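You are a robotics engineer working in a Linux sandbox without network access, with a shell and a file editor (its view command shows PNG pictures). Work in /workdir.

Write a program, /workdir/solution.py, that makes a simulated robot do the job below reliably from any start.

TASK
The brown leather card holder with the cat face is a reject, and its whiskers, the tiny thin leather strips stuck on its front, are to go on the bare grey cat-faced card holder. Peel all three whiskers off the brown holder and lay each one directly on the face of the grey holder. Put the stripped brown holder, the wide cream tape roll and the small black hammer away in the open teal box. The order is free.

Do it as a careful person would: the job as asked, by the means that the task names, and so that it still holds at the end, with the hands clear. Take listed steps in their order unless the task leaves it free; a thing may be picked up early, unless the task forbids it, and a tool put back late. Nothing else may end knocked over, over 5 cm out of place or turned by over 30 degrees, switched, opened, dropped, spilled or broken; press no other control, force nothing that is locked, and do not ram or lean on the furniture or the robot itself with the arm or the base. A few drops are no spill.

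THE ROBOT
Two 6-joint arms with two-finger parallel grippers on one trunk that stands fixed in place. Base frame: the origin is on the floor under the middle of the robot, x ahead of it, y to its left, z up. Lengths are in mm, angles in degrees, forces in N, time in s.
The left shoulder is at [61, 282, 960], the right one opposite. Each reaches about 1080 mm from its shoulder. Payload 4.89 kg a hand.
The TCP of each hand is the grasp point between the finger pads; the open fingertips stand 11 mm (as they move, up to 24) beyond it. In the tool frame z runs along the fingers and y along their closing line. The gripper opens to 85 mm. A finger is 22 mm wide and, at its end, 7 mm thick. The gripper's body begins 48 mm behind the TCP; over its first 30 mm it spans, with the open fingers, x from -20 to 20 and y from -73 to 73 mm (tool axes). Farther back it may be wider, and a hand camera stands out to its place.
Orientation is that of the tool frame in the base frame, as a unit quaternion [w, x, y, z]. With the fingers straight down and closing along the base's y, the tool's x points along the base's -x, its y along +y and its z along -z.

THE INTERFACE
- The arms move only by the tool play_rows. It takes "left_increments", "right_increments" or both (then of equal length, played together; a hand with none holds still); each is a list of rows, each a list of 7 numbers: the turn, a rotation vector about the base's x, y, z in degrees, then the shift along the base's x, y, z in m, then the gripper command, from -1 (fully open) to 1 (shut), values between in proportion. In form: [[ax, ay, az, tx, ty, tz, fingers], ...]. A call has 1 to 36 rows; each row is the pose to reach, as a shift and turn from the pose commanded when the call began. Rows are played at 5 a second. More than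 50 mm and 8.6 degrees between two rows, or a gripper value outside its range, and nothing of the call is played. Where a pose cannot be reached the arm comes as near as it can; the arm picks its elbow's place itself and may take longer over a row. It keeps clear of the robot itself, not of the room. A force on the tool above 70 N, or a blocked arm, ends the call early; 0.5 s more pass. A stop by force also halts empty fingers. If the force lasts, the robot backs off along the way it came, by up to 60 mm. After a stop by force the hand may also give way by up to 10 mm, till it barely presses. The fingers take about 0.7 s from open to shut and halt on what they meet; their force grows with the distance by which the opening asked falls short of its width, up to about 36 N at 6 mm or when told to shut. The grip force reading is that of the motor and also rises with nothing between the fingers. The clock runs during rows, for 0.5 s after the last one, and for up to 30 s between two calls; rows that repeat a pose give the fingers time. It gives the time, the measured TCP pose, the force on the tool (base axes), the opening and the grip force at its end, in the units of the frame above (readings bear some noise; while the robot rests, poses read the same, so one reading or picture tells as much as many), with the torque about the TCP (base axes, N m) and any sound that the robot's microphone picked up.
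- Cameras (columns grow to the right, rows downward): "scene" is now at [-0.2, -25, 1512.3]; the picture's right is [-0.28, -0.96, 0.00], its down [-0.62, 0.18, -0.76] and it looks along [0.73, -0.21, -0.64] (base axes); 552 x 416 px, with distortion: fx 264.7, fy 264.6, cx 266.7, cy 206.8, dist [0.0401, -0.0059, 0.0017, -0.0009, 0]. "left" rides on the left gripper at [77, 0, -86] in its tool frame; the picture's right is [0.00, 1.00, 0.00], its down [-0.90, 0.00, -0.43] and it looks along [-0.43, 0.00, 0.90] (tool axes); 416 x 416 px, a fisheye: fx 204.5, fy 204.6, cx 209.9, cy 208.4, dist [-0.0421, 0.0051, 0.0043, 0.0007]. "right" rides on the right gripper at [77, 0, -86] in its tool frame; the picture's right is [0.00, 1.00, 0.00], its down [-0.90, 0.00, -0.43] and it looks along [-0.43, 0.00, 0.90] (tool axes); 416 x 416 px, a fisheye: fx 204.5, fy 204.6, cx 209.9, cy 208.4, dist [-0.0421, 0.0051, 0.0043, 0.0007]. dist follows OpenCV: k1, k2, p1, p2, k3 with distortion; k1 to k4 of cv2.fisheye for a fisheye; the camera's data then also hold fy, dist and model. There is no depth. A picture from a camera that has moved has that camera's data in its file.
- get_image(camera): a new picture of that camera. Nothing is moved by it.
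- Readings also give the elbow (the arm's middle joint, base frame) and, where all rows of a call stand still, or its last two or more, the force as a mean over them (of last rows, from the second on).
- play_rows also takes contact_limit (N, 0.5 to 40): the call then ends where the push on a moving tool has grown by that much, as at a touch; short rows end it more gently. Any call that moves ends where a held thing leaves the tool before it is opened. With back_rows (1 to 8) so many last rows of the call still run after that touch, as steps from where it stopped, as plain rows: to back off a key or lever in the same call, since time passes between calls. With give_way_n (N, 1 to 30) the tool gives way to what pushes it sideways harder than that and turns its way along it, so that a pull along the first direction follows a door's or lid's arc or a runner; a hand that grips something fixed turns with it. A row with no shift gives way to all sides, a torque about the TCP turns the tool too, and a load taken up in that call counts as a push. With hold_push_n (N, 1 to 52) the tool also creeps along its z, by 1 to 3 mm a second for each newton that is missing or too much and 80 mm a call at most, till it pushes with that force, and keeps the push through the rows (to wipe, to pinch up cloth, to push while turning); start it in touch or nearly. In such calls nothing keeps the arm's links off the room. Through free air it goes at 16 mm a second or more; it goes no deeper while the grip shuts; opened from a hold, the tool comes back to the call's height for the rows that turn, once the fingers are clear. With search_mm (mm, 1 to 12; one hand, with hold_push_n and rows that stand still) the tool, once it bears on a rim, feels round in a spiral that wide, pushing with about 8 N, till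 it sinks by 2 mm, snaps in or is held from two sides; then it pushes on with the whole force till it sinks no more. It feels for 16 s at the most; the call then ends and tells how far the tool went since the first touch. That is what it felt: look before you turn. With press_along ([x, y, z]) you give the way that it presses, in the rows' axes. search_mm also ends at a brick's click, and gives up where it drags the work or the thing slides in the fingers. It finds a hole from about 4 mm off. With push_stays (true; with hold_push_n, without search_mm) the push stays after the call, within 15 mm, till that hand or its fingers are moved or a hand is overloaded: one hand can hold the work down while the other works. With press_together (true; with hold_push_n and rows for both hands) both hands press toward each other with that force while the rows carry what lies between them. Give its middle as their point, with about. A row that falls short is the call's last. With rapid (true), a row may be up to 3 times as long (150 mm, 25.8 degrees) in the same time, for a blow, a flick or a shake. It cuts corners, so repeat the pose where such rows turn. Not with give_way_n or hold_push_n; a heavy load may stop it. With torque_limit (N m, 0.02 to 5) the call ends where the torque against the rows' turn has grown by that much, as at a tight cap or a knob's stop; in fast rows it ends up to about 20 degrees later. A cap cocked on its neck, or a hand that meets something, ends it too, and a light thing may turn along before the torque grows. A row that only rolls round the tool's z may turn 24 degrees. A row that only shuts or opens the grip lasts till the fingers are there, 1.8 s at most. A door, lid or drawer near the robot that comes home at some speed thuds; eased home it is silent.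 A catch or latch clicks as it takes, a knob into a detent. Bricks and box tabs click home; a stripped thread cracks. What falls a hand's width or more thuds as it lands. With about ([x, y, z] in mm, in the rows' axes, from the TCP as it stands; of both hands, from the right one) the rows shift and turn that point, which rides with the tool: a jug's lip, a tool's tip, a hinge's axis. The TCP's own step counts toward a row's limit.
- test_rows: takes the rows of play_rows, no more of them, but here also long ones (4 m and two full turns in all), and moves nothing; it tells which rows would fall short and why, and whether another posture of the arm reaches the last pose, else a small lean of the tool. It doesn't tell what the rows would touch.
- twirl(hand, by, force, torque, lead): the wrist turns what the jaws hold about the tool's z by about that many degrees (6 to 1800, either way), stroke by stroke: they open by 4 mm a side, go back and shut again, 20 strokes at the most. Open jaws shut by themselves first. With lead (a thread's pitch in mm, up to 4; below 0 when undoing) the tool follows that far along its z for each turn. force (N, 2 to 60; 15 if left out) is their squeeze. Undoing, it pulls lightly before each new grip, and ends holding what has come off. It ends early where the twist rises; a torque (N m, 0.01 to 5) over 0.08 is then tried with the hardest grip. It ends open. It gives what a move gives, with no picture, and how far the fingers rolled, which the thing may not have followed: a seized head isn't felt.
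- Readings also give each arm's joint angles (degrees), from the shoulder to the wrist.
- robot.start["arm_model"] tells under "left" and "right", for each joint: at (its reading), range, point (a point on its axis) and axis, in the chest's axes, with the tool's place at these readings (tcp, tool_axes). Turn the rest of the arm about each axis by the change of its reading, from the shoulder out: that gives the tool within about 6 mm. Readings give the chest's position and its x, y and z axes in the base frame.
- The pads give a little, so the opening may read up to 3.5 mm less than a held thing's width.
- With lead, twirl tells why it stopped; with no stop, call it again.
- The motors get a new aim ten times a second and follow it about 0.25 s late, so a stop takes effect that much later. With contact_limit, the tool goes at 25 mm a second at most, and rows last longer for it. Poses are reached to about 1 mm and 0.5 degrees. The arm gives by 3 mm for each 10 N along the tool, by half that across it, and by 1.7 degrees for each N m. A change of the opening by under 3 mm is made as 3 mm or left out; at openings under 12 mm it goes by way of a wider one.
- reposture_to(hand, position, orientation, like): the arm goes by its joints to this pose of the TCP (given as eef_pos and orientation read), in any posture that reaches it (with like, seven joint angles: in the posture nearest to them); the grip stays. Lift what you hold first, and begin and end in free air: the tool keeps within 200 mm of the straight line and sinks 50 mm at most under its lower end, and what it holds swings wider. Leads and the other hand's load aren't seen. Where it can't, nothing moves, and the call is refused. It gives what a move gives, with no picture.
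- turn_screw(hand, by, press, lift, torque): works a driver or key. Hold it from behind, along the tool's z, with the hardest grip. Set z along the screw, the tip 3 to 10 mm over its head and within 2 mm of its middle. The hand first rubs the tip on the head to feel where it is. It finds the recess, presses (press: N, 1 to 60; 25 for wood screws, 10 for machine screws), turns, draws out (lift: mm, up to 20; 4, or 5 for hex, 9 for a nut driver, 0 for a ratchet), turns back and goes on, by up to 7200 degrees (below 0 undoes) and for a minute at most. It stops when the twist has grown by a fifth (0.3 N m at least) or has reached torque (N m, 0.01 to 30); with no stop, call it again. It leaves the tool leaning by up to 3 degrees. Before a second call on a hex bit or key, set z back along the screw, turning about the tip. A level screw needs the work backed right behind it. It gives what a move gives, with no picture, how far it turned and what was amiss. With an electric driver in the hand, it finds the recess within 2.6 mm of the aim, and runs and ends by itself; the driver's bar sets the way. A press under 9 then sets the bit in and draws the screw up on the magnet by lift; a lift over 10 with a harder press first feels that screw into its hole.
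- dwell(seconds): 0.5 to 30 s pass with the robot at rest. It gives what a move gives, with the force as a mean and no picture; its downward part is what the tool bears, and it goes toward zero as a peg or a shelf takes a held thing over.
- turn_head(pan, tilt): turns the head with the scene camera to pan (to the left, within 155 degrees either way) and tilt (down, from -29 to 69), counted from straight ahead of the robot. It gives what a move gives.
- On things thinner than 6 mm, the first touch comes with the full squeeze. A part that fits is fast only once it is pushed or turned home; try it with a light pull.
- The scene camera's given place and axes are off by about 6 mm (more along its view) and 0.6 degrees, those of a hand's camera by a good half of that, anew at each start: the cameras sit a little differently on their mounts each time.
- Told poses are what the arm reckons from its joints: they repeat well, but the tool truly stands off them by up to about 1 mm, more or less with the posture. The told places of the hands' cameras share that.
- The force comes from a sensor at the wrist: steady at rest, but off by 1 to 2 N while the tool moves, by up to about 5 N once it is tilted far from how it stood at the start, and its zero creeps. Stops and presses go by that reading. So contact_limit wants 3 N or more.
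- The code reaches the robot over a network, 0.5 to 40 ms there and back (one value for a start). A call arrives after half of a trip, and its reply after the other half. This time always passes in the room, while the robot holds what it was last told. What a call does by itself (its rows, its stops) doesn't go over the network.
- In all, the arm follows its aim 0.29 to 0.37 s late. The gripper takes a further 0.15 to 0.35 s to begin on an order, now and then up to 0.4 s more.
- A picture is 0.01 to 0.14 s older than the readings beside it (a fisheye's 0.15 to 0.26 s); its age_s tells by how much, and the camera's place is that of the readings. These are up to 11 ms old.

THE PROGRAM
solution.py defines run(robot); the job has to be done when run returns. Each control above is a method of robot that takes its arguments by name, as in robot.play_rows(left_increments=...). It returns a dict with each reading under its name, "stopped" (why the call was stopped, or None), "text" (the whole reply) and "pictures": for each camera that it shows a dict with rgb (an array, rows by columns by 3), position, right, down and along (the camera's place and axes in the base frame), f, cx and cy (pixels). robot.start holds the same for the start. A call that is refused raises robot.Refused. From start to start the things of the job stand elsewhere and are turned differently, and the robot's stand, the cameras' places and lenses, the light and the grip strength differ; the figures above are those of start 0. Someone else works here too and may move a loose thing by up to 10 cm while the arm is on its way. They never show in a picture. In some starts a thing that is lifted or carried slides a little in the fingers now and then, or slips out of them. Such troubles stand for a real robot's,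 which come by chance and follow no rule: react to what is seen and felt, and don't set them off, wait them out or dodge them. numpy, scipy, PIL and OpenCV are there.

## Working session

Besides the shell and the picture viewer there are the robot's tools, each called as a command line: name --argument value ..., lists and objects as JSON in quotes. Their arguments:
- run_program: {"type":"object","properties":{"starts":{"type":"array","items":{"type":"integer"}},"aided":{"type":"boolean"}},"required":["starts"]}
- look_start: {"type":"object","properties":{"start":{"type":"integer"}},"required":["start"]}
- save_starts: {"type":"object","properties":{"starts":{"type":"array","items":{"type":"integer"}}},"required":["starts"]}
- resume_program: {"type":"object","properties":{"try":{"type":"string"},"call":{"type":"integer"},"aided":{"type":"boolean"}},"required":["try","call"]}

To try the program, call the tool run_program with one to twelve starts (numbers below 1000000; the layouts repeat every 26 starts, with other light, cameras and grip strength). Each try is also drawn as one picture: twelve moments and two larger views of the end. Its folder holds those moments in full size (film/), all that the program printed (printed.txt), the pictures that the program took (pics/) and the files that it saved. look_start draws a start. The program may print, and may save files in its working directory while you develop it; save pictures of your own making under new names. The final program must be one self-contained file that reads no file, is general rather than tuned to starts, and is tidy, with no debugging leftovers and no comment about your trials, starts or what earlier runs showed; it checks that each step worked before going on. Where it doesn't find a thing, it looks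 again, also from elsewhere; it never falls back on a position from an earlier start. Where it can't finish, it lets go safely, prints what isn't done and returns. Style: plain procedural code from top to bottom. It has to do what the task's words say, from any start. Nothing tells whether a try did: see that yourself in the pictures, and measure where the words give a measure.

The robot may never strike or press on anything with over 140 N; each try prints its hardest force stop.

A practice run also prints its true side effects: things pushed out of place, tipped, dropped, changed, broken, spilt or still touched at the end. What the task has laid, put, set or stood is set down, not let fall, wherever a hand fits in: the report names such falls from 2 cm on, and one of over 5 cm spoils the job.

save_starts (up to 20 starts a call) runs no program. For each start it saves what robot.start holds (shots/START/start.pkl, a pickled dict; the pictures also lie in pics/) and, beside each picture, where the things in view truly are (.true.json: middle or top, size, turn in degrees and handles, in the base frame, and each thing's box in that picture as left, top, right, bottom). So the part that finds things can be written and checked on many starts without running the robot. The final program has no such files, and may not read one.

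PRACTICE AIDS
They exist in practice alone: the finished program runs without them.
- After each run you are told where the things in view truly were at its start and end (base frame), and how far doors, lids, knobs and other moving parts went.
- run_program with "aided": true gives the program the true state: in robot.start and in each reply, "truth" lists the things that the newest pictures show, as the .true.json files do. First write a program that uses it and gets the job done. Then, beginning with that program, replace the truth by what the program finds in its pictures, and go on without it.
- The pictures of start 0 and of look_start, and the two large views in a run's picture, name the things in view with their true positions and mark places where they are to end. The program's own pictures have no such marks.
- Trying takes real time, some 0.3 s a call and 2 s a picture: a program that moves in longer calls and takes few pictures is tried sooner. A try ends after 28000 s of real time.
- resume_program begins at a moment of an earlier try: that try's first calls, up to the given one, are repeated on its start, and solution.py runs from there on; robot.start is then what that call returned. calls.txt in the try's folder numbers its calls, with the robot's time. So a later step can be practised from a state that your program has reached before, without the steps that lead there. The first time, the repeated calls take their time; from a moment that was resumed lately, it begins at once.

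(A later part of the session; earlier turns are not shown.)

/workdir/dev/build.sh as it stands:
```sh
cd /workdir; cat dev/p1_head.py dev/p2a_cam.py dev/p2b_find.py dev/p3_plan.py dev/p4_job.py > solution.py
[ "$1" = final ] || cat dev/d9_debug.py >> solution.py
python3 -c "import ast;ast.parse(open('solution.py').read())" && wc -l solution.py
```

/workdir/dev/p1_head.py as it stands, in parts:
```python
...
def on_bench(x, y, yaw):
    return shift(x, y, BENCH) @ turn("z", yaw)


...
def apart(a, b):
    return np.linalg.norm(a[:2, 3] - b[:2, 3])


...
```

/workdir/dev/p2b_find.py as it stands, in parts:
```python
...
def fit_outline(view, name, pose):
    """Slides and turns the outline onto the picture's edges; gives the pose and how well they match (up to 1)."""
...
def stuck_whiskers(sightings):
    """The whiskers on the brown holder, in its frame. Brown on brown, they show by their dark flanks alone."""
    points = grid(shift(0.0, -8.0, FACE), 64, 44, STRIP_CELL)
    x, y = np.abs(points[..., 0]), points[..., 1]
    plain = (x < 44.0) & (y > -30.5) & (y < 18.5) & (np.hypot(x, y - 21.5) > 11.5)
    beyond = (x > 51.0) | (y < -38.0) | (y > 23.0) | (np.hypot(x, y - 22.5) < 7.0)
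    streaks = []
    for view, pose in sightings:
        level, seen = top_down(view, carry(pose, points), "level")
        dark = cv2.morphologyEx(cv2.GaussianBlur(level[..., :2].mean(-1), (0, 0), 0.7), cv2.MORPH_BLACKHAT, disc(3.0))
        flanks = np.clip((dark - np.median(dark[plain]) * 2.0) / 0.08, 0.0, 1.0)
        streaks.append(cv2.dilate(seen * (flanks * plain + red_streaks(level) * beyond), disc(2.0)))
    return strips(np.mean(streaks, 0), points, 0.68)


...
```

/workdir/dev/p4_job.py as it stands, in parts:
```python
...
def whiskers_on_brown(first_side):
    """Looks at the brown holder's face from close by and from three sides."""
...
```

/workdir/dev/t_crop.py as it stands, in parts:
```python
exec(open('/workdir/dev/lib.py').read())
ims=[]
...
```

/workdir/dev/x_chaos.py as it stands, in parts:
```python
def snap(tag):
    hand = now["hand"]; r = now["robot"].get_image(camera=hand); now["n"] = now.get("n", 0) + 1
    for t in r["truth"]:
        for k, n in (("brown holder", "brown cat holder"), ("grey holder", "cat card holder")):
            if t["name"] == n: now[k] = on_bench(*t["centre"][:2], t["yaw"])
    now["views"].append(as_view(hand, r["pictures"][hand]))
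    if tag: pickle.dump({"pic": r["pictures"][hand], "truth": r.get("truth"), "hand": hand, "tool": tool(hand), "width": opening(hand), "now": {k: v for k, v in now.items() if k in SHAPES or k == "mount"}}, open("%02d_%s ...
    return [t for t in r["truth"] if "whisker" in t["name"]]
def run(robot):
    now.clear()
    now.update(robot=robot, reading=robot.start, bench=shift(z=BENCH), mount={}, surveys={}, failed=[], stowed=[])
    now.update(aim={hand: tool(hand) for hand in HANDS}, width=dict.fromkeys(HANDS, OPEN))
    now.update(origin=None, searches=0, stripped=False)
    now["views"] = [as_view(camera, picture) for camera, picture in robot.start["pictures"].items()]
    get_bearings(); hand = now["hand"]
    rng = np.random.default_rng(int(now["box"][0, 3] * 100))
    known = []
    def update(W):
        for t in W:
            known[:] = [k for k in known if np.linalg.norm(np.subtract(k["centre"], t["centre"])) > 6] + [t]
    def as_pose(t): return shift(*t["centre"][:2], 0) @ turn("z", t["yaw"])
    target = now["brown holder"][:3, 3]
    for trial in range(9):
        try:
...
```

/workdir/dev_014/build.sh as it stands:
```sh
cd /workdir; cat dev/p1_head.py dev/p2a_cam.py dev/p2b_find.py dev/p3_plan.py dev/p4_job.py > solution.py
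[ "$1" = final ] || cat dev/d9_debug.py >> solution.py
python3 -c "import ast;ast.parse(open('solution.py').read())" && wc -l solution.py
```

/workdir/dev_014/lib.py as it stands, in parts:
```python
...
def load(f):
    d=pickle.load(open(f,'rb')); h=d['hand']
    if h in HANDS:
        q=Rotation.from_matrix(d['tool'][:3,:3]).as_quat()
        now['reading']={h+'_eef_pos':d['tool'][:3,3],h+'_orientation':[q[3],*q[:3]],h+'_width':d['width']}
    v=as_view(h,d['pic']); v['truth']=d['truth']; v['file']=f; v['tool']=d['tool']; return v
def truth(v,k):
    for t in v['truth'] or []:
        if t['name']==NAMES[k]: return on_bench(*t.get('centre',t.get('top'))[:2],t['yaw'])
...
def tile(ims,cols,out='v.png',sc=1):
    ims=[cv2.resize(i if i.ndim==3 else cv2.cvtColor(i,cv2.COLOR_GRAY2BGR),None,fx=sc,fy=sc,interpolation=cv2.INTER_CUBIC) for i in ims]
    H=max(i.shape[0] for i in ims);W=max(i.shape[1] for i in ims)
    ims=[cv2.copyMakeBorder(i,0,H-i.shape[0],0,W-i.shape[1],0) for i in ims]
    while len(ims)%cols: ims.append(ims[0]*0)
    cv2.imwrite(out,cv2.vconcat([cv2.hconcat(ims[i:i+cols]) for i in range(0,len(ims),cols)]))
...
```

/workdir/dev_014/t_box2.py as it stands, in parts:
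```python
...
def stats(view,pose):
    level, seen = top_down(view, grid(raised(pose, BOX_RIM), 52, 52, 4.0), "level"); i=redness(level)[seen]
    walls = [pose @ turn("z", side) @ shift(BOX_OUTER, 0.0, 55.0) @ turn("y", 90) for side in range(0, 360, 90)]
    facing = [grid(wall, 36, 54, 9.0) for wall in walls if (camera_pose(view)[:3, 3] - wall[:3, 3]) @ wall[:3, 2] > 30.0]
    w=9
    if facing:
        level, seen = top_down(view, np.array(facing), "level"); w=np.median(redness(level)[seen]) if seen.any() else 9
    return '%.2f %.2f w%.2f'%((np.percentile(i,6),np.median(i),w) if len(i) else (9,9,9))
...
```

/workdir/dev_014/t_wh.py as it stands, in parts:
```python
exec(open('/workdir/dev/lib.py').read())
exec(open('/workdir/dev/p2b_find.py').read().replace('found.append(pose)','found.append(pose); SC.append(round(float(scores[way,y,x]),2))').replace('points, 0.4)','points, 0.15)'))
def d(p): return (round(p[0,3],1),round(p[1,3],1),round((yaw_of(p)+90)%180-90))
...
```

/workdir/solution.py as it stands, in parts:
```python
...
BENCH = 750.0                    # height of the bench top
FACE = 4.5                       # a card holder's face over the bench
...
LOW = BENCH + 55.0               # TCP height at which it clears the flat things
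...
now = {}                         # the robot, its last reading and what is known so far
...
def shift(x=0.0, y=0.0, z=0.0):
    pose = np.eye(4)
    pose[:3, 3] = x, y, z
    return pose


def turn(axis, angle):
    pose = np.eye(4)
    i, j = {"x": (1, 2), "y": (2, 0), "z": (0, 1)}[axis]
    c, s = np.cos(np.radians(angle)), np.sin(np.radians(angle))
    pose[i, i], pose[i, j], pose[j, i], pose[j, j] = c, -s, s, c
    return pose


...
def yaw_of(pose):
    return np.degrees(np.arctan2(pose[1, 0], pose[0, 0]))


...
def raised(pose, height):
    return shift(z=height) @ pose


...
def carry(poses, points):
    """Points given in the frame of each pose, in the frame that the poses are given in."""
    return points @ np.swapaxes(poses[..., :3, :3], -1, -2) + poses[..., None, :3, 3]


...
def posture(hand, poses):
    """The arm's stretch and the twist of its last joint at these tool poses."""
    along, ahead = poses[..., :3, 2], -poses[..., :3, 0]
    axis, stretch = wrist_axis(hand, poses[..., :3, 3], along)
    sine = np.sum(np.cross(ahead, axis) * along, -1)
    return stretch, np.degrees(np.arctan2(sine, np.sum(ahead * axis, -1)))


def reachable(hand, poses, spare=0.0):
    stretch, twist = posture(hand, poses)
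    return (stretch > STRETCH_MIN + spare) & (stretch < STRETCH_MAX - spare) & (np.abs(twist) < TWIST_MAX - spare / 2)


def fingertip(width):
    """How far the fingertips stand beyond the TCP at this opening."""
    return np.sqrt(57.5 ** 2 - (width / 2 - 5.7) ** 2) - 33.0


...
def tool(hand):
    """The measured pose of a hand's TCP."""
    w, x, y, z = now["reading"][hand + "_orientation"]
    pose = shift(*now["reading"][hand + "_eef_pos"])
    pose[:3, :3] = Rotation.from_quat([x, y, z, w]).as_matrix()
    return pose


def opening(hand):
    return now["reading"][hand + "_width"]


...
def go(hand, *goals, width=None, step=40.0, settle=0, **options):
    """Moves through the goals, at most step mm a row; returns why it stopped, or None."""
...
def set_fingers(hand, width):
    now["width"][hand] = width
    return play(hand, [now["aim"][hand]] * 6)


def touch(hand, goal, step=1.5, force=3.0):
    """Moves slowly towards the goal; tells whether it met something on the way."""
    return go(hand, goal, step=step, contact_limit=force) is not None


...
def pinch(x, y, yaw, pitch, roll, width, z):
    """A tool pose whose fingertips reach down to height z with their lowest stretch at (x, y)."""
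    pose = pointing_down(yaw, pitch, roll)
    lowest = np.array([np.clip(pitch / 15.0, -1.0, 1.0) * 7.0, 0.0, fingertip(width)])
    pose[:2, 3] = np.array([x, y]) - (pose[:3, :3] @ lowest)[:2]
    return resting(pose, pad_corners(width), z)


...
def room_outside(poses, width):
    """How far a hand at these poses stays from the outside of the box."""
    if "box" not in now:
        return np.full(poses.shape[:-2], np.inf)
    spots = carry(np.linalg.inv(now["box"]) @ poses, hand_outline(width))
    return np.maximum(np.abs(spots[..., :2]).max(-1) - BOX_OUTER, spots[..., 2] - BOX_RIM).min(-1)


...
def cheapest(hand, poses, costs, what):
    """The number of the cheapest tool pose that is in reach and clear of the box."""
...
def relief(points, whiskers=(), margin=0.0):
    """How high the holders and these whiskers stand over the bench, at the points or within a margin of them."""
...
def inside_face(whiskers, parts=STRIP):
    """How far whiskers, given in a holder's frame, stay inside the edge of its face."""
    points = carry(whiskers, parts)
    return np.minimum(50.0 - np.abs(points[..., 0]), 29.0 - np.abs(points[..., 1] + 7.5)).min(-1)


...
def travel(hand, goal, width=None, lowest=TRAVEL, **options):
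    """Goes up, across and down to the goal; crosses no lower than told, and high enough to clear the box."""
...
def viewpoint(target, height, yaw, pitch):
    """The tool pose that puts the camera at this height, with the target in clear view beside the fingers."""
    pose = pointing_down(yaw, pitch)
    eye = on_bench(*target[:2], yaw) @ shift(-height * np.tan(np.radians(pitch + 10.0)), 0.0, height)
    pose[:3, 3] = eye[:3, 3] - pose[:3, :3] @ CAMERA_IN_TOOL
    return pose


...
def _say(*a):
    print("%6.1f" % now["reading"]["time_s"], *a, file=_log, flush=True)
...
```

View /workdir/v.png

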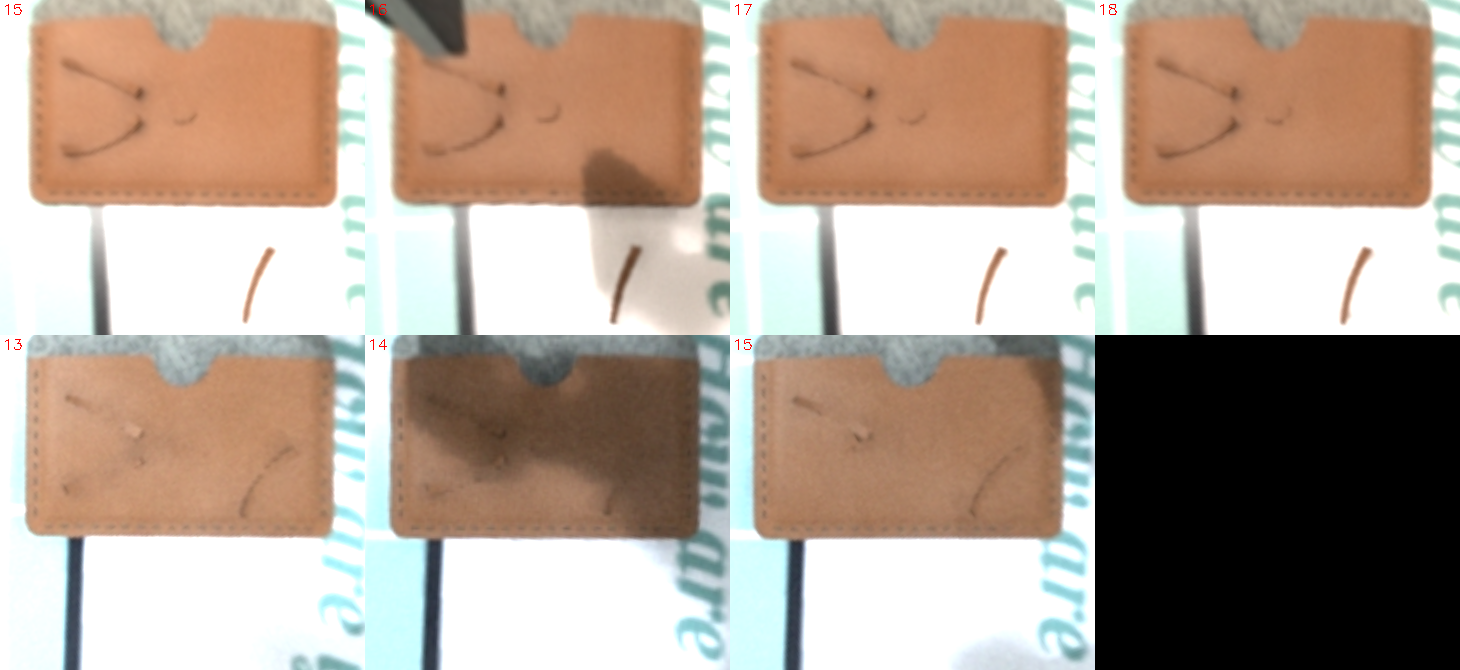

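```bash
cd /workdir; python3 - <<'EOF'
s=open('dev/x_chaos.py').read()
head=s[:s.index('    rng = np.random')]
open('dev/x_head.py','w').write(head)
open('dev/x_len.py','w').write(head+'''    seed = int(now["box"][0, 3] * 100); rng = np.random.default_rng(seed)
    def as_pose(t): return shift(*t["centre"][:2], BENCH + FACE * (relief(np.array([t["centre"]]))[0] > 0)) @ turn("z", t["yaw"])
    def soles(p, inner, outer, tip): return carry(p, np.array([(x, s * y, tip) for x in np.linspace(-11, 11, 12) for y in np.linspace(inner, outer, 6) for s in (1, -1)]))
    def rest(p, inner, outer, tip, ws, m):
        q = soles(p, inner, outer, tip); return (BENCH + relief(q, ws, m) - q[..., 2]).max(-1)
    WIDE = 34.0; stats = []
    for trial in range(20):
        H = now["brown holder"]
        travel(hand, viewpoint(H[:3, 3], 125, yaw_of(now["aim"][hand]) + 180, 0), 60.0, lowest=LOW)
        found = [t for t in snap("top" if trial % 4 == 0 else None) if t["centre"][2] > 745]; H = now["brown holder"]; B = np.linalg.inv(H)
        if not found: print("none"); break
        t = found[trial % len(found)]; w = as_pose(t); others = [as_pose(o) for o in found if o is not t]
        cmd = (0.0, 21.0)[trial % 2]; lift = (0.0, 0.8)[trial // 2 % 2]
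        P = np.array([w @ pinch(0, y, f, 0, 0, WIDE, 0) for y in range(-7, 8) for f in (90, -90)]); tip = fingertip(WIDE)
        c = np.repeat(0.3 * np.abs(np.arange(-7, 8)), 2) + 5 * np.maximum(rest(P, 12, 24.5, tip, others, 1.5), 0)
        k = cheapest(hand, P, c, "w"); pick = P[k]; grasp = np.linalg.inv(w) @ pick
        out = "B(%.0f %.0f y%.0f)t%d %s c%.0f l%.1f y%d" % (*carry(B, np.array([t["centre"]]))[0, :2], (t["yaw"] - yaw_of(H) + 90) % 180 - 90, t["tilt"], t["name"][:2], cmd, lift, k // 2 - 7)
        travel(hand, raised(pick, 7), WIDE, lowest=LOW, step=25.0, settle=1)
        touch(hand, raised(pick, -8)); z = tool(hand)[2, 3] - pick[2, 3]
        go(hand, raised(now["aim"][hand], 0.7 + lift)); set_fingers(hand, cmd); out += " z%.1f w%.1f g%.0f" % (z, opening(hand), now["reading"][hand + "_grip_force"])
        base = now["aim"][hand]
        s = go(hand, raised(base, 10), step=2.5) or go(hand, raised(base, 28), shift(0, 30, 28) @ base, raised(base, 28), settle=6)
        ok = not s and opening(hand) > 22; out += " w%.1f" % opening(hand)
        if ok:
            for _ in range(300):
                place = H @ shift(rng.uniform(-36, 36), rng.uniform(-22, 10), FACE) @ turn("z", rng.uniform(0, 360)); drop = place @ grasp
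                if inside_face(B @ place) > 1 and reachable(hand, drop, 8) and abs(posture(hand, drop)[1] - posture(hand, base)[1]) < 70 and room_outside(drop, WIDE) > 10 and rest(drop, 0, 24.5, tip, others, 3) < 3: break
            else: drop = pick
            go(hand, raised(drop, 28), raised(drop, 7), step=25.0, settle=1); out += " w%.1f" % opening(hand); ok = opening(hand) > 22
            touch(hand, raised(drop, -4)); go(hand, raised(now["aim"][hand], 0.8))
        set_fingers(hand, WIDE); go(hand, raised(now["aim"][hand], 12), step=4)
        _say("TRIAL", out, ok); stats.append(ok)
        if not ok: print(trial, out, (s or "")[:60])
    print("ok", sum(stats), "of", len(stats))
''')
EOF
sh dev/build.sh; cat dev/x_len.py >> solution.py
```

```text
1297 solution.py
```

run_program --starts '[1,6,14]' --aided true

```text
start 1: the program ran to its end; ended at 463 s after 274 calls; force stops 0; side effects: none; picture: runs/016_start1/film.png
truly, at the start (base frame, mm): cat card holder middle [650.0, -155.0, 753.0], turned -59.0 degrees; brown cat holder middle [538.0, -27.0, 753.0], turned -45.0 degrees; double-sided tape roll middle [703.0, 1.0, 762.0], turned -45.0 degrees; small hammer middle [850.0, -360.0, 758.0], turned -78.0 degrees; leather offcut middle [428.0, 97.0, 752.0], turned -45.0 degrees; leather offcut middle [416.0, 79.0, 752.0], turned -45.0 degrees; folded leather liner sheet middle [614.0, 237.0, 759.0], its own corners [[375.0, 262.0, 758.0], [377.0, 259.0, 757.0], [593.0, 475.0, 757.0], [591.0, 477.0, 759.0]], 52% lying open; leather offcut middle [412.0, 95.0, 752.0], turned -45.0 degrees; folded faux leather middle [626.0, 232.0, 758.0], its own corners [[494.0, 151.0, 761.0], [376.0, 258.0, 754.0], [593.0, 475.0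, 755.0], [590.0, 477.0, 761.0]], 59% lying open; faux leather sheet middle [624.0, 236.0, 753.0], its own corners [[391.0, 267.0, 753.0], [651.0, -5.0, 753.0], [858.0, 210.0, 753.0], [596.0, 472.0, 753.0]], 100% lying open; faux leather sheet middle [625.0, 234.0, 751.0], its own corners [[392.0, 267.0, 751.0], [651.0, -9.0, 751.0], [859.0, 208.0, 751.0], [596.0, 472.0, 751.0]], 100% lying open; leather offcut middle [392.0, 82.0, 750.0], turned -45.0 degrees; leather offcut middle [386.0, 138.0, 751.0], turned -45.0 degrees; leather offcut middle [375.0, 103.0, 751.0], turned -45.0 degrees; thread wisp middle [353.0, 110.0, 750.0], turned -45.0 degrees; tape liner scrap middle [355.0, 119.0, 752.0], turned -45.0 degrees
truly, at the end (base frame, mm): crooked brown whisker middle [530.0, -50.0, 756.0], turned -29.0 degrees; cat card holder middle [650.0, -155.0, 753.0], turned -59.0 degrees; brown whisker middle [489.0, -28.0, 756.0], turned 166.0 degrees; brown cat holder middle [503.0, -27.0, 753.0], turned -44.0 degrees; double-sided tape roll middle [703.0, 1.0, 762.0], turned -45.0 degrees; small hammer middle [850.0, -360.0, 758.0], turned -78.0 degrees; brown nose middle [498.0, -32.0, 755.0], turned -44.0 degrees; leather offcut middle [416.0, 79.0, 752.0], turned -45.0 degrees; leather offcut middle [428.0, 97.0, 752.0], turned -45.0 degrees; leather sliver middle [383.0, 38.0, 750.0], turned -45.0 degrees; leather sliver middle [378.0, 45.0, 751.0], turned -45.0 degrees; leather sliver middle [378.0, 46.0, 750.0], turned -45.0 degrees; leather offcut middle [412.0, 95.0, 752.0], turned -45.0 degrees; leather offcut middle [392.0, 82.0, 750.0], turned -45.0 degrees; leather offcut middle [375.0, 103.0, 751.0], turned -45.0 degrees; thread wisp middle [353.0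, 110.0, 750.0], turned -45.0 degrees
truly, parts that move: table drawer slides from 0 (shut) to 280 (open) mm: 0 at the start, 0 to 0 on the way, 0 at the end
7 B(-25 8 y42)t8 br c21 l0.8 y2 z1.4 w20.8 g0 w20.8 
10 B(-25 8 y41)t17 br c0 l0.8 y0 z1.3 w0.0 g23 w0.0 stopped in row 3 (right hand): the held thing left the tool;
13 B(-25 8 y42)t17 br c21 l0.0 y0 z1.2 w20.8 g0 w20.8 
16 B(-25 8 y41)t17 br c0 l0.0 y0 z1.1 w0.0 g23 w0.0 stopped in row 4 (right hand): the held thing left the tool;
19 B(-25 8 y42)t17 br c21 l0.8 y0 z1.2 w20.8 g0 w20.8 
ok 15 of 20

start 6: the program ran to its end; ended at 459 s after 269 calls; force stops 0; side effects: none; picture: runs/016_start6/film.png
truly, at the start (base frame, mm): cat card holder middle [756.0, -119.0, 753.0], turned -59.0 degrees; brown cat holder middle [645.0, 8.0, 753.0], turned -45.0 degrees; double-sided tape roll middle [809.0, 37.0, 762.0], turned -45.0 degrees; small hammer middle [986.0, -358.0, 758.0], turned -120.0 degrees; leather offcut middle [534.0, 132.0, 752.0], turned -45.0 degrees; leather offcut middle [518.0, 130.0, 752.0], turned -45.0 degrees; leather offcut middle [522.0, 114.0, 752.0], turned -45.0 degrees; leather offcut middle [493.0, 174.0, 751.0], turned -45.0 degrees; leather offcut middle [498.0, 117.0, 750.0], turned -45.0 degrees; leather offcut middle [481.0, 138.0, 751.0], turned -45.0 degrees; tape liner scrap middle [461.0, 155.0, 752.0], turned -45.0 degrees; thread wisp middle [459.0, 145.0, 750.0], turned -45.0 degrees; folded leather liner sheet middle [720.0, 272.0, 759.0], its own corners [[481.0, 298.0, 758.0], [483.0, 294.0, 757.0], [699.0, 510.0, 757.0], [697.0, 513.0, 759.0]], 52% lying open
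truly, at the end (base frame, mm): crooked brown whisker middle [614.0, 31.0, 756.0], turned -13.0 degrees; cat card holder middle [756.0, -119.0, 753.0], turned -59.0 degrees; brown whisker middle [646.0, -5.0, 756.0], turned 20.0 degrees; brown whisker middle [663.0, 25.0, 753.0], turned -169.0 degrees; brown cat holder middle [633.0, 11.0, 753.0], turned -46.0 degrees; gift box top [909.0, -81.0, 754.0], turned -45.0 degrees; double-sided tape roll middle [809.0, 37.0, 762.0], turned -45.0 degrees; small hammer middle [986.0, -358.0, 758.0], turned -120.0 degrees; brown nose middle [628.0, 6.0, 755.0], turned -46.0 degrees; leather crumb middle [564.0, 102.0, 750.0], turned -45.0 degrees; leather crumb middle [545.0, 92.0, 750.0], turned -45.0 degrees; leather crumb middle [524.0, 88.0, 750.0], turned -45.0 degrees; tape liner scrap middle [539.0, 112.0, 751.0], turned -44.0 degrees; leather crumb middle [553.0, 134.0, 750.0], turned -45.0 degrees; leather offcut middle [522.0, 114.0, 752.0], turned -45.0 degrees; leather offcut middle [534.0, 132.0, 752.0], turned -45.0 degrees
truly, parts that move: table drawer slides from 0 (shut) to 280 (open) mm: 0 at the start, 0 to 0 on the way, 0 at the end
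7 B(-32 6 y41)t0 br c21 l0.8 y0 z1.9 w20.8 g0 w20.8 
8 B(3 4 y72)t3 br c0 l0.0 y0 z1.9 w0.0 g16 w0.0 stopped in row 3 (right hand): the held thing left the tool;
10 B(-35 3 y40)t0 br c0 l0.8 y0 z1.5 w3.1 g21 w3.1 
11 B(7 20 y60)t16 br c21 l0.8 y2 z-0.4 w20.8 g0 w20.8 
14 B(8 22 y59)t15 br c0 l0.8 y5 z-0.3 w0.0 g15 w0.0 stopped in row 4 (right hand): the held thing left the tool;
17 B(10 31 y57)t0 br c21 l0.0 y0 z6.4 w21.2 g0 w21.2 
ok 14 of 20

start 14: the program ran to its end; ended at 473 s after 274 calls; force stops 0; side effects: none; picture: runs/016_start14/film.png
truly, at the start (base frame, mm): cat card holder middle [614.0, -119.0, 753.0], turned -59.0 degrees; brown cat holder middle [503.0, 8.0, 753.0], turned -45.0 degrees; double-sided tape roll middle [667.0, 37.0, 762.0], turned -45.0 degrees; small hammer middle [804.0, -304.0, 758.0], turned -129.0 degrees; folded leather liner sheet middle [578.0, 272.0, 759.0], its own corners [[340.0, 298.0, 758.0], [342.0, 294.0, 757.0], [558.0, 510.0, 757.0], [555.0, 513.0, 759.0]], 52% lying open; folded faux leather middle [591.0, 267.0, 758.0], its own corners [[459.0, 187.0, 761.0], [341.0, 293.0, 754.0], [558.0, 510.0, 755.0], [555.0, 513.0, 761.0]], 59% lying open; faux leather sheet middle [589.0, 271.0, 753.0], its own corners [[356.0, 302.0, 753.0], [616.0, 30.0, 753.0], [822.0, 245.0, 753.0], [561.0, 507.0, 753.0]], 100% lying open; faux leather sheet middle [589.0, 270.0, 751.0], its own corners [[357.0, 303.0, 751.0], [616.0, 26.0, 751.0], [824.0, 244.0, 751.0], [561.0, 507.0, 751.0]], 100% lying open; leather offcut middle [395.0, 143.0, 751.0], turned -45.0 degrees; leather offcut middle [392.0, 132.0, 752.0], turned -45.0 degrees; leather offcut middle [376.0, 130.0, 752.0], turned -45.0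 degrees; leather offcut middle [381.0, 114.0, 752.0], turned -45.0 degrees; leather offcut middle [351.0, 174.0, 751.0], turned -45.0 degrees; leather offcut middle [357.0, 117.0, 750.0], turned -45.0 degrees; leather sliver middle [347.0, 129.0, 751.0], turned -45.0 degrees; gift box middle [767.0, -81.0, 798.0], turned -45.0 degrees
truly, at the end (base frame, mm): crooked brown whisker middle [498.0, 10.0, 756.0], turned 1.0 degrees; cat card holder middle [614.0, -119.0, 753.0], turned -59.0 degrees; brown whisker middle [483.0, 27.0, 756.0], turned 9.0 degrees; brown whisker middle [512.0, -19.0, 756.0], turned 72.0 degrees; brown cat holder middle [497.0, -6.0, 753.0], turned -56.0 degrees; double-sided tape roll middle [667.0, 37.0, 762.0], turned -45.0 degrees; small hammer middle [804.0, -304.0, 758.0], turned -129.0 degrees; brown nose middle [491.0, -10.0, 755.0], turned -56.0 degrees; leather offcut middle [381.0, 114.0, 752.0], turned -45.0 degrees; leather offcut middle [392.0, 132.0, 752.0], turned -45.0 degrees; leather sliver middle [348.0, 73.0, 750.0], turned -45.0 degrees; leather sliver middle [343.0, 80.0, 751.0], turned -45.0 degrees; leather offcut middle [376.0, 130.0, 752.0], turned -45.0 degrees; leather sliver middle [343.0, 81.0, 750.0], turned -45.0 degrees; leather offcut middle [357.0, 117.0, 750.0], turned -45.0 degrees; leather offcut middle [339.0, 138.0, 751.0], turned -45.0 degrees
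truly, parts that move: table drawer slides from 0 (shut) to 280 (open) mm: 0 at the start, 0 to 0 on the way, 0 at the end
7 B(35 5 y-59)t0 br c21 l0.8 y0 z1.6 w20.8 g0 w20.8 
10 B(35 5 y-59)t0 br c0 l0.8 y3 z1.4 w2.9 g34 w3.1 
17 B(20 3 y-53)t0 br c21 l0.0 y0 z1.7 w21.1 g0 w21.1 
18 B(-20 0 y57)t0 cr c0 l0.8 y-3 z1.9 w0.0 g29 w0.0 
19 B(-35 5 y65)t0 br c21 l0.8 y0 z1.4 w21.6 g0 w21.6 
ok 15 of 20
```

```bash
cd /workdir; grep -h TRIAL runs/016_start*/log.txt | sed 's/.*TRIAL //' | awk '{print $0}' | sort -t z -k2 -n | sed 's/ True/ +/; s/ False/ FAIL/' | cut -c1-75
```

```text
B(28 -19 y48)t0 cr c0 l0.0 y0 z-1.4 w25.9 g33 w25.9 w25.9 +
B(-29 -23 y29)t0 br c21 l0.8 y0 z-1.3 w25.9 g22 w25.9 w25.9 +
B(-4 -20 y35)t0 br c0 l0.8 y0 z-1.3 w25.9 g33 w25.9 w25.9 +
B(24 5 y88)t0 cr c0 l0.0 y0 z-1.3 w25.9 g33 w25.9 w25.9 +
B(33 11 y42)t5 cr c21 l0.8 y0 z-1.3 w25.9 g22 w25.9 w25.9 +
B(35 -6 y-12)t0 cr c0 l0.8 y0 z-1.3 w25.9 g33 w25.9 w25.9 +
B(32 4 y13)t0 br c0 l0.0 y0 z-1.2 w25.9 g33 w25.9 w25.9 +
B(-15 -5 y44)t0 br c21 l0.0 y7 z-1.1 w25.9 g20 w25.9 w25.9 +
B(23 -17 y9)t0 cr c21 l0.8 y-4 z-1.1 w25.9 g22 w25.9 w25.9 +
B(29 -15 y15)t0 cr c0 l0.8 y-3 z-1.1 w25.9 g33 w25.9 w25.9 +
B(-8 -16 y3)t0 br c21 l0.0 y0 z-1.0 w25.9 g22 w25.9 w25.9 +
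B(35 -8 y63)t0 cr c21 l0.0 y-3 z-1.0 w25.9 g20 w25.9 w25.9 +
B(-25 3 y-22)t0 br c21 l0.0 y6 z-0.9 w25.9 g19 w25.9 w25.9 +
B(29 -4 y8)t0 br c0 l0.0 y0 z-0.8 w25.9 g40 w25.9 w25.9 +
B(-25 -18 y22)t0 br c0 l0.8 y0 z-0.7 w25.9 g33 w25.9 w25.9 +
B(-6 -2 y16)t29 br c0 l0.0 y3 z-0.7 w25.9 g40 w25.9 w25.9 +
B(25 -26 y-3)t0 br c21 l0.8 y0 z-0.7 w25.9 g19 w25.9 w25.9 +
B(-18 -11 y81)t0 br c21 l0.0 y0 z-0.6 w25.9 g18 w25.9 w25.9 +
B(20 -23 y3)t0 cr c21 l0.8 y-1 z-0.6 w25.9 g19 w25.9 w25.9 +
B(-25 -17 y22)t0 br c0 l0.8 y0 z-0.5 w25.9 g40 w25.9 w25.9 +
B(12 -17 y52)t0 cr c0 l0.0 y0 z-0.5 w26.0 g26 w26.0 w26.0 +
B(18 -23 y3)t0 cr c0 l0.8 y-1 z-0.5 w25.9 g40 w25.9 w25.9 +
B(27 -18 y48)t0 cr c0 l0.0 y0 z-0.5 w25.9 g40 w25.9 w25.9 +
B(18 -14 y83)t0 cr c0 l0.8 y0 z-0.4 w26.0 g26 w26.0 w26.0 +
B(19 -21 y59)t0 cr c0 l0.8 y0 z-0.4 w26.0 g26 w26.0 w26.0 +
B(22 -18 y-72)t0 cr c21 l0.8 y0 z-0.4 w26.0 g18 w26.0 w26.0 +
B(33 -12 y-29)t0 br c0 l0.8 y0 z-0.4 w25.9 g40 w25.9 w25.9 +
B(7 20 y60)t16 br c21 l0.8 y2 z-0.4 w20.8 g0 w20.8 FAIL
B(-29 -20 y15)t0 br c21 l0.0 y0 z-0.3 w26.0 g18 w26.0 w26.0 +
B(27 -18 y48)t0 cr c0 l0.0 y0 z-0.3 w26.0 g26 w26.0 w26.0 +
B(8 22 y59)t15 br c0 l0.8 y5 z-0.3 w0.0 g15 w0.0 FAIL
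B(-15 -3 y4)t0 cr c21 l0.8 y0 z-0.2 w25.9 g19 w25.9 w25.9 +
B(25 -14 y60)t0 cr c21 l0.0 y-2 z-0.2 w26.0 g17 w26.0 w26.0 +
B(-25 2 y-22)t0 br c21 l0.0 y6 z0.1 w25.9 g19 w25.9 w25.9 +
B(-26 -18 y22)t0 br c0 l0.8 y3 z0.2 w26.0 g26 w26.0 w26.0 +
B(-49 -3 y45)t11 br c21 l0.0 y0 z0.2 w26.0 g19 w26.0 w26.0 +
B(-21 -14 y-9)t0 cr c0 l0.0 y0 z0.3 w25.6 g40 w25.6 w25.6 +
B(-18 -19 y7)t0 br c21 l0.8 y-1 z0.5 w26.0 g18 w26.0 w26.0 +
B(-19 -10 y31)t0 br c0 l0.0 y0 z0.5 w26.0 g25 w26.0 w26.0 +
B(-25 3 y-22)t0 br c21 l0.0 y6 z0.5 w26.0 g18 w26.0 w26.0 +
B(-22 1 y3)t0 br c0 l0.0 y0 z0.7 w26.0 g26 w26.0 w26.0 +
B(-6 4 y54)t0 br c0 l0.0 y0 z0.7 w25.9 g33 w25.9 w25.9 +
B(20 -15 y-2)t0 cr c21 l0.8 y0 z0.7 w25.6 g17 w25.6 w25.6 +
B(-25 8 y41)t17 br c0 l0.0 y0 z1.1 w0.0 g23 w0.0 FAIL
B(-25 8 y42)t17 br c21 l0.0 y0 z1.2 w20.8 g0 w20.8 FAIL
B(-25 8 y42)t17 br c21 l0.8 y0 z1.2 w20.8 g0 w20.8 FAIL
B(-25 8 y41)t17 br c0 l0.8 y0 z1.3 w0.0 g23 w0.0 FAIL
B(43 14 y-10)t5 br c0 l0.0 y6 z1.3 w25.6 g40 w25.6 w25.6 +
B(-25 8 y42)t8 br c21 l0.8 y2 z1.4 w20.8 g0 w20.8 FAIL
B(-35 5 y65)t0 br c21 l0.8 y0 z1.4 w21.6 g0 w21.6 FAIL
B(35 5 y-59)t0 br c0 l0.8 y3 z1.4 w2.9 g34 w3.1 FAIL
B(39 14 y-12)t6 br c21 l0.0 y1 z1.4 w18.8 g0 w22.1 w22.1 +
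B(-35 3 y40)t0 br c0 l0.8 y0 z1.5 w3.1 g21 w3.1 FAIL
B(-33 7 y58)t7 cr c21 l0.0 y0 z1.6 w25.9 g19 w25.9 w25.9 +
B(35 5 y-59)t0 br c21 l0.8 y0 z1.6 w20.8 g0 w20.8 FAIL
B(20 3 y-53)t0 br c21 l0.0 y0 z1.7 w21.1 g0 w21.1 FAIL
B(-20 0 y57)t0 cr c0 l0.8 y-3 z1.9 w0.0 g29 w0.0 FAIL
B(-32 6 y41)t0 br c21 l0.8 y0 z1.9 w20.8 g0 w20.8 FAIL
B(3 4 y72)t3 br c0 l0.0 y0 z1.9 w0.0 g16 w0.0 FAIL
B(10 31 y57)t0 br c21 l0.0 y0 z6.4 w21.2 g0 w21.2 FAIL
```

```bash
cd /workdir; cat > dev/t_wh4.py <<'EOF'
exec(open('/workdir/dev/lib.py').read())
exec(open('/workdir/dev/p2b_find.py').read().replace('return strips(np.mean(streaks, 0), points, 0.68)','return np.mean(streaks, 0), points'))
now['stowed']=[]
out=[]
for run in sorted(sum((glob.glob('runs/'+a) for a in sys.argv[1:]),[])):
    F=sorted(glob.glob(f'{run}/*whiskers_on_brown.pkl'),key=lambda f:int(os.path.basename(f).split('_')[0]))
    groups=[]
    for f in F:
        n=int(os.path.basename(f).split('_')[0])
        if groups and n==groups[-1][-1][0]+1: groups[-1].append((n,f))
        else: groups.append([(n,f)])
    for g in groups[:5]:
        S=[];T={}
        for n,f in g:
            v=load(f); dd=pickle.load(open(f,'rb')); now['mount']=dd['now']['mount']; S.append((v,fit_outline(v,'brown holder',dd['now']['brown holder'])[0]))
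            H=truth(v,'brown')
            for t in v['truth'] or []:
                if 'whisker' in t['name'] and H is not None:
                    p=np.linalg.inv(H)@on_bench(*t['centre'][:2],t['yaw'])
                    if abs(p[0,3])<55 and abs(p[1,3])<40: T[tuple(t['centre'])]=(p,t['tilt'])
        if T: out.append((run,g[0][0],[({k:v[k] for k in ('level','clear','told','camera','fisheye','focal','middle','bend')},p) for v,p in S],dict(now['mount']),list(T.values())))
pickle.dump(out,open('/tmp/brown_groups.pkl','wb')); print(len(out))
EOF
timeout 500 python3 dev/t_wh4.py '012*' '014*' '015*'
cat > dev/t_wh5.py <<'EOF'
exec(open('/workdir/dev/lib.py').read())
now['stowed']=[]
G=pickle.load(open('/tmp/brown_groups.pkl','rb')); E=[]; ims=[]
_s=strips
def strips(e,p,l):
    ims.append((np.clip(e,0,1)*255).astype(np.uint8)[::-1]); return _s(e,p,l)
for run,n,S,mount,T in G:
    now['mount']=mount; W=stuck_whiskers(S)
    for p,tilt in T:
        w=min(W,key=lambda w:apart(w,p),default=None)
        if w is None or apart(w,p)>9: print('missed',run,n,p[:2,3].round(),tilt); continue
        d=np.linalg.inv(p)@w; s=np.sign(p[0,0]); E.append((p[0,3],p[1,3],s*d[0,3],s*d[1,3],(yaw_of(d)+90)%180-90))
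    for w in W:
        if min(apart(w,p) for p,_ in T)>9: print('extra',run,n,w[:2,3].round())
E=np.array(E)
for nm,m in (('w1',np.hypot(E[:,0]-27,E[:,1]+18)<3),('w2',np.hypot(E[:,0]+25,E[:,1]+17)<3),('w3',np.hypot(E[:,0]+25,E[:,1]-3)<3),('all',E[:,0]<999)):
    print(nm,m.sum(),'mean',E[m,2:].mean(0),'sd',E[m,2:].std(0),'max',np.abs(E[m,2:]).max(0))
tile(ims[::3][:12],4,sc=1.3)
EOF
python3 dev/t_wh5.py
```

```text
30
missed runs/014_start12 15 [ 55. -33.] 16
missed runs/015_start1 14 [-26.   2.] 41
w1 21 mean [0.72 0.28 0.54] sd [0.4  0.54 0.9 ] max [1.77 1.31 1.89]
w2 23 mean [-1.15 -0.22  0.19] sd [1.28 0.6  0.77] max [3.17 1.36 1.97]
w3 23 mean [ 1.4   0.33 -0.82] sd [1.96 0.51 0.93] max [3.87 1.2  2.54]
all 75 mean [ 0.38  0.13 -0.12] sd [1.74 0.6  1.19] max [3.87 1.36 3.84]
```

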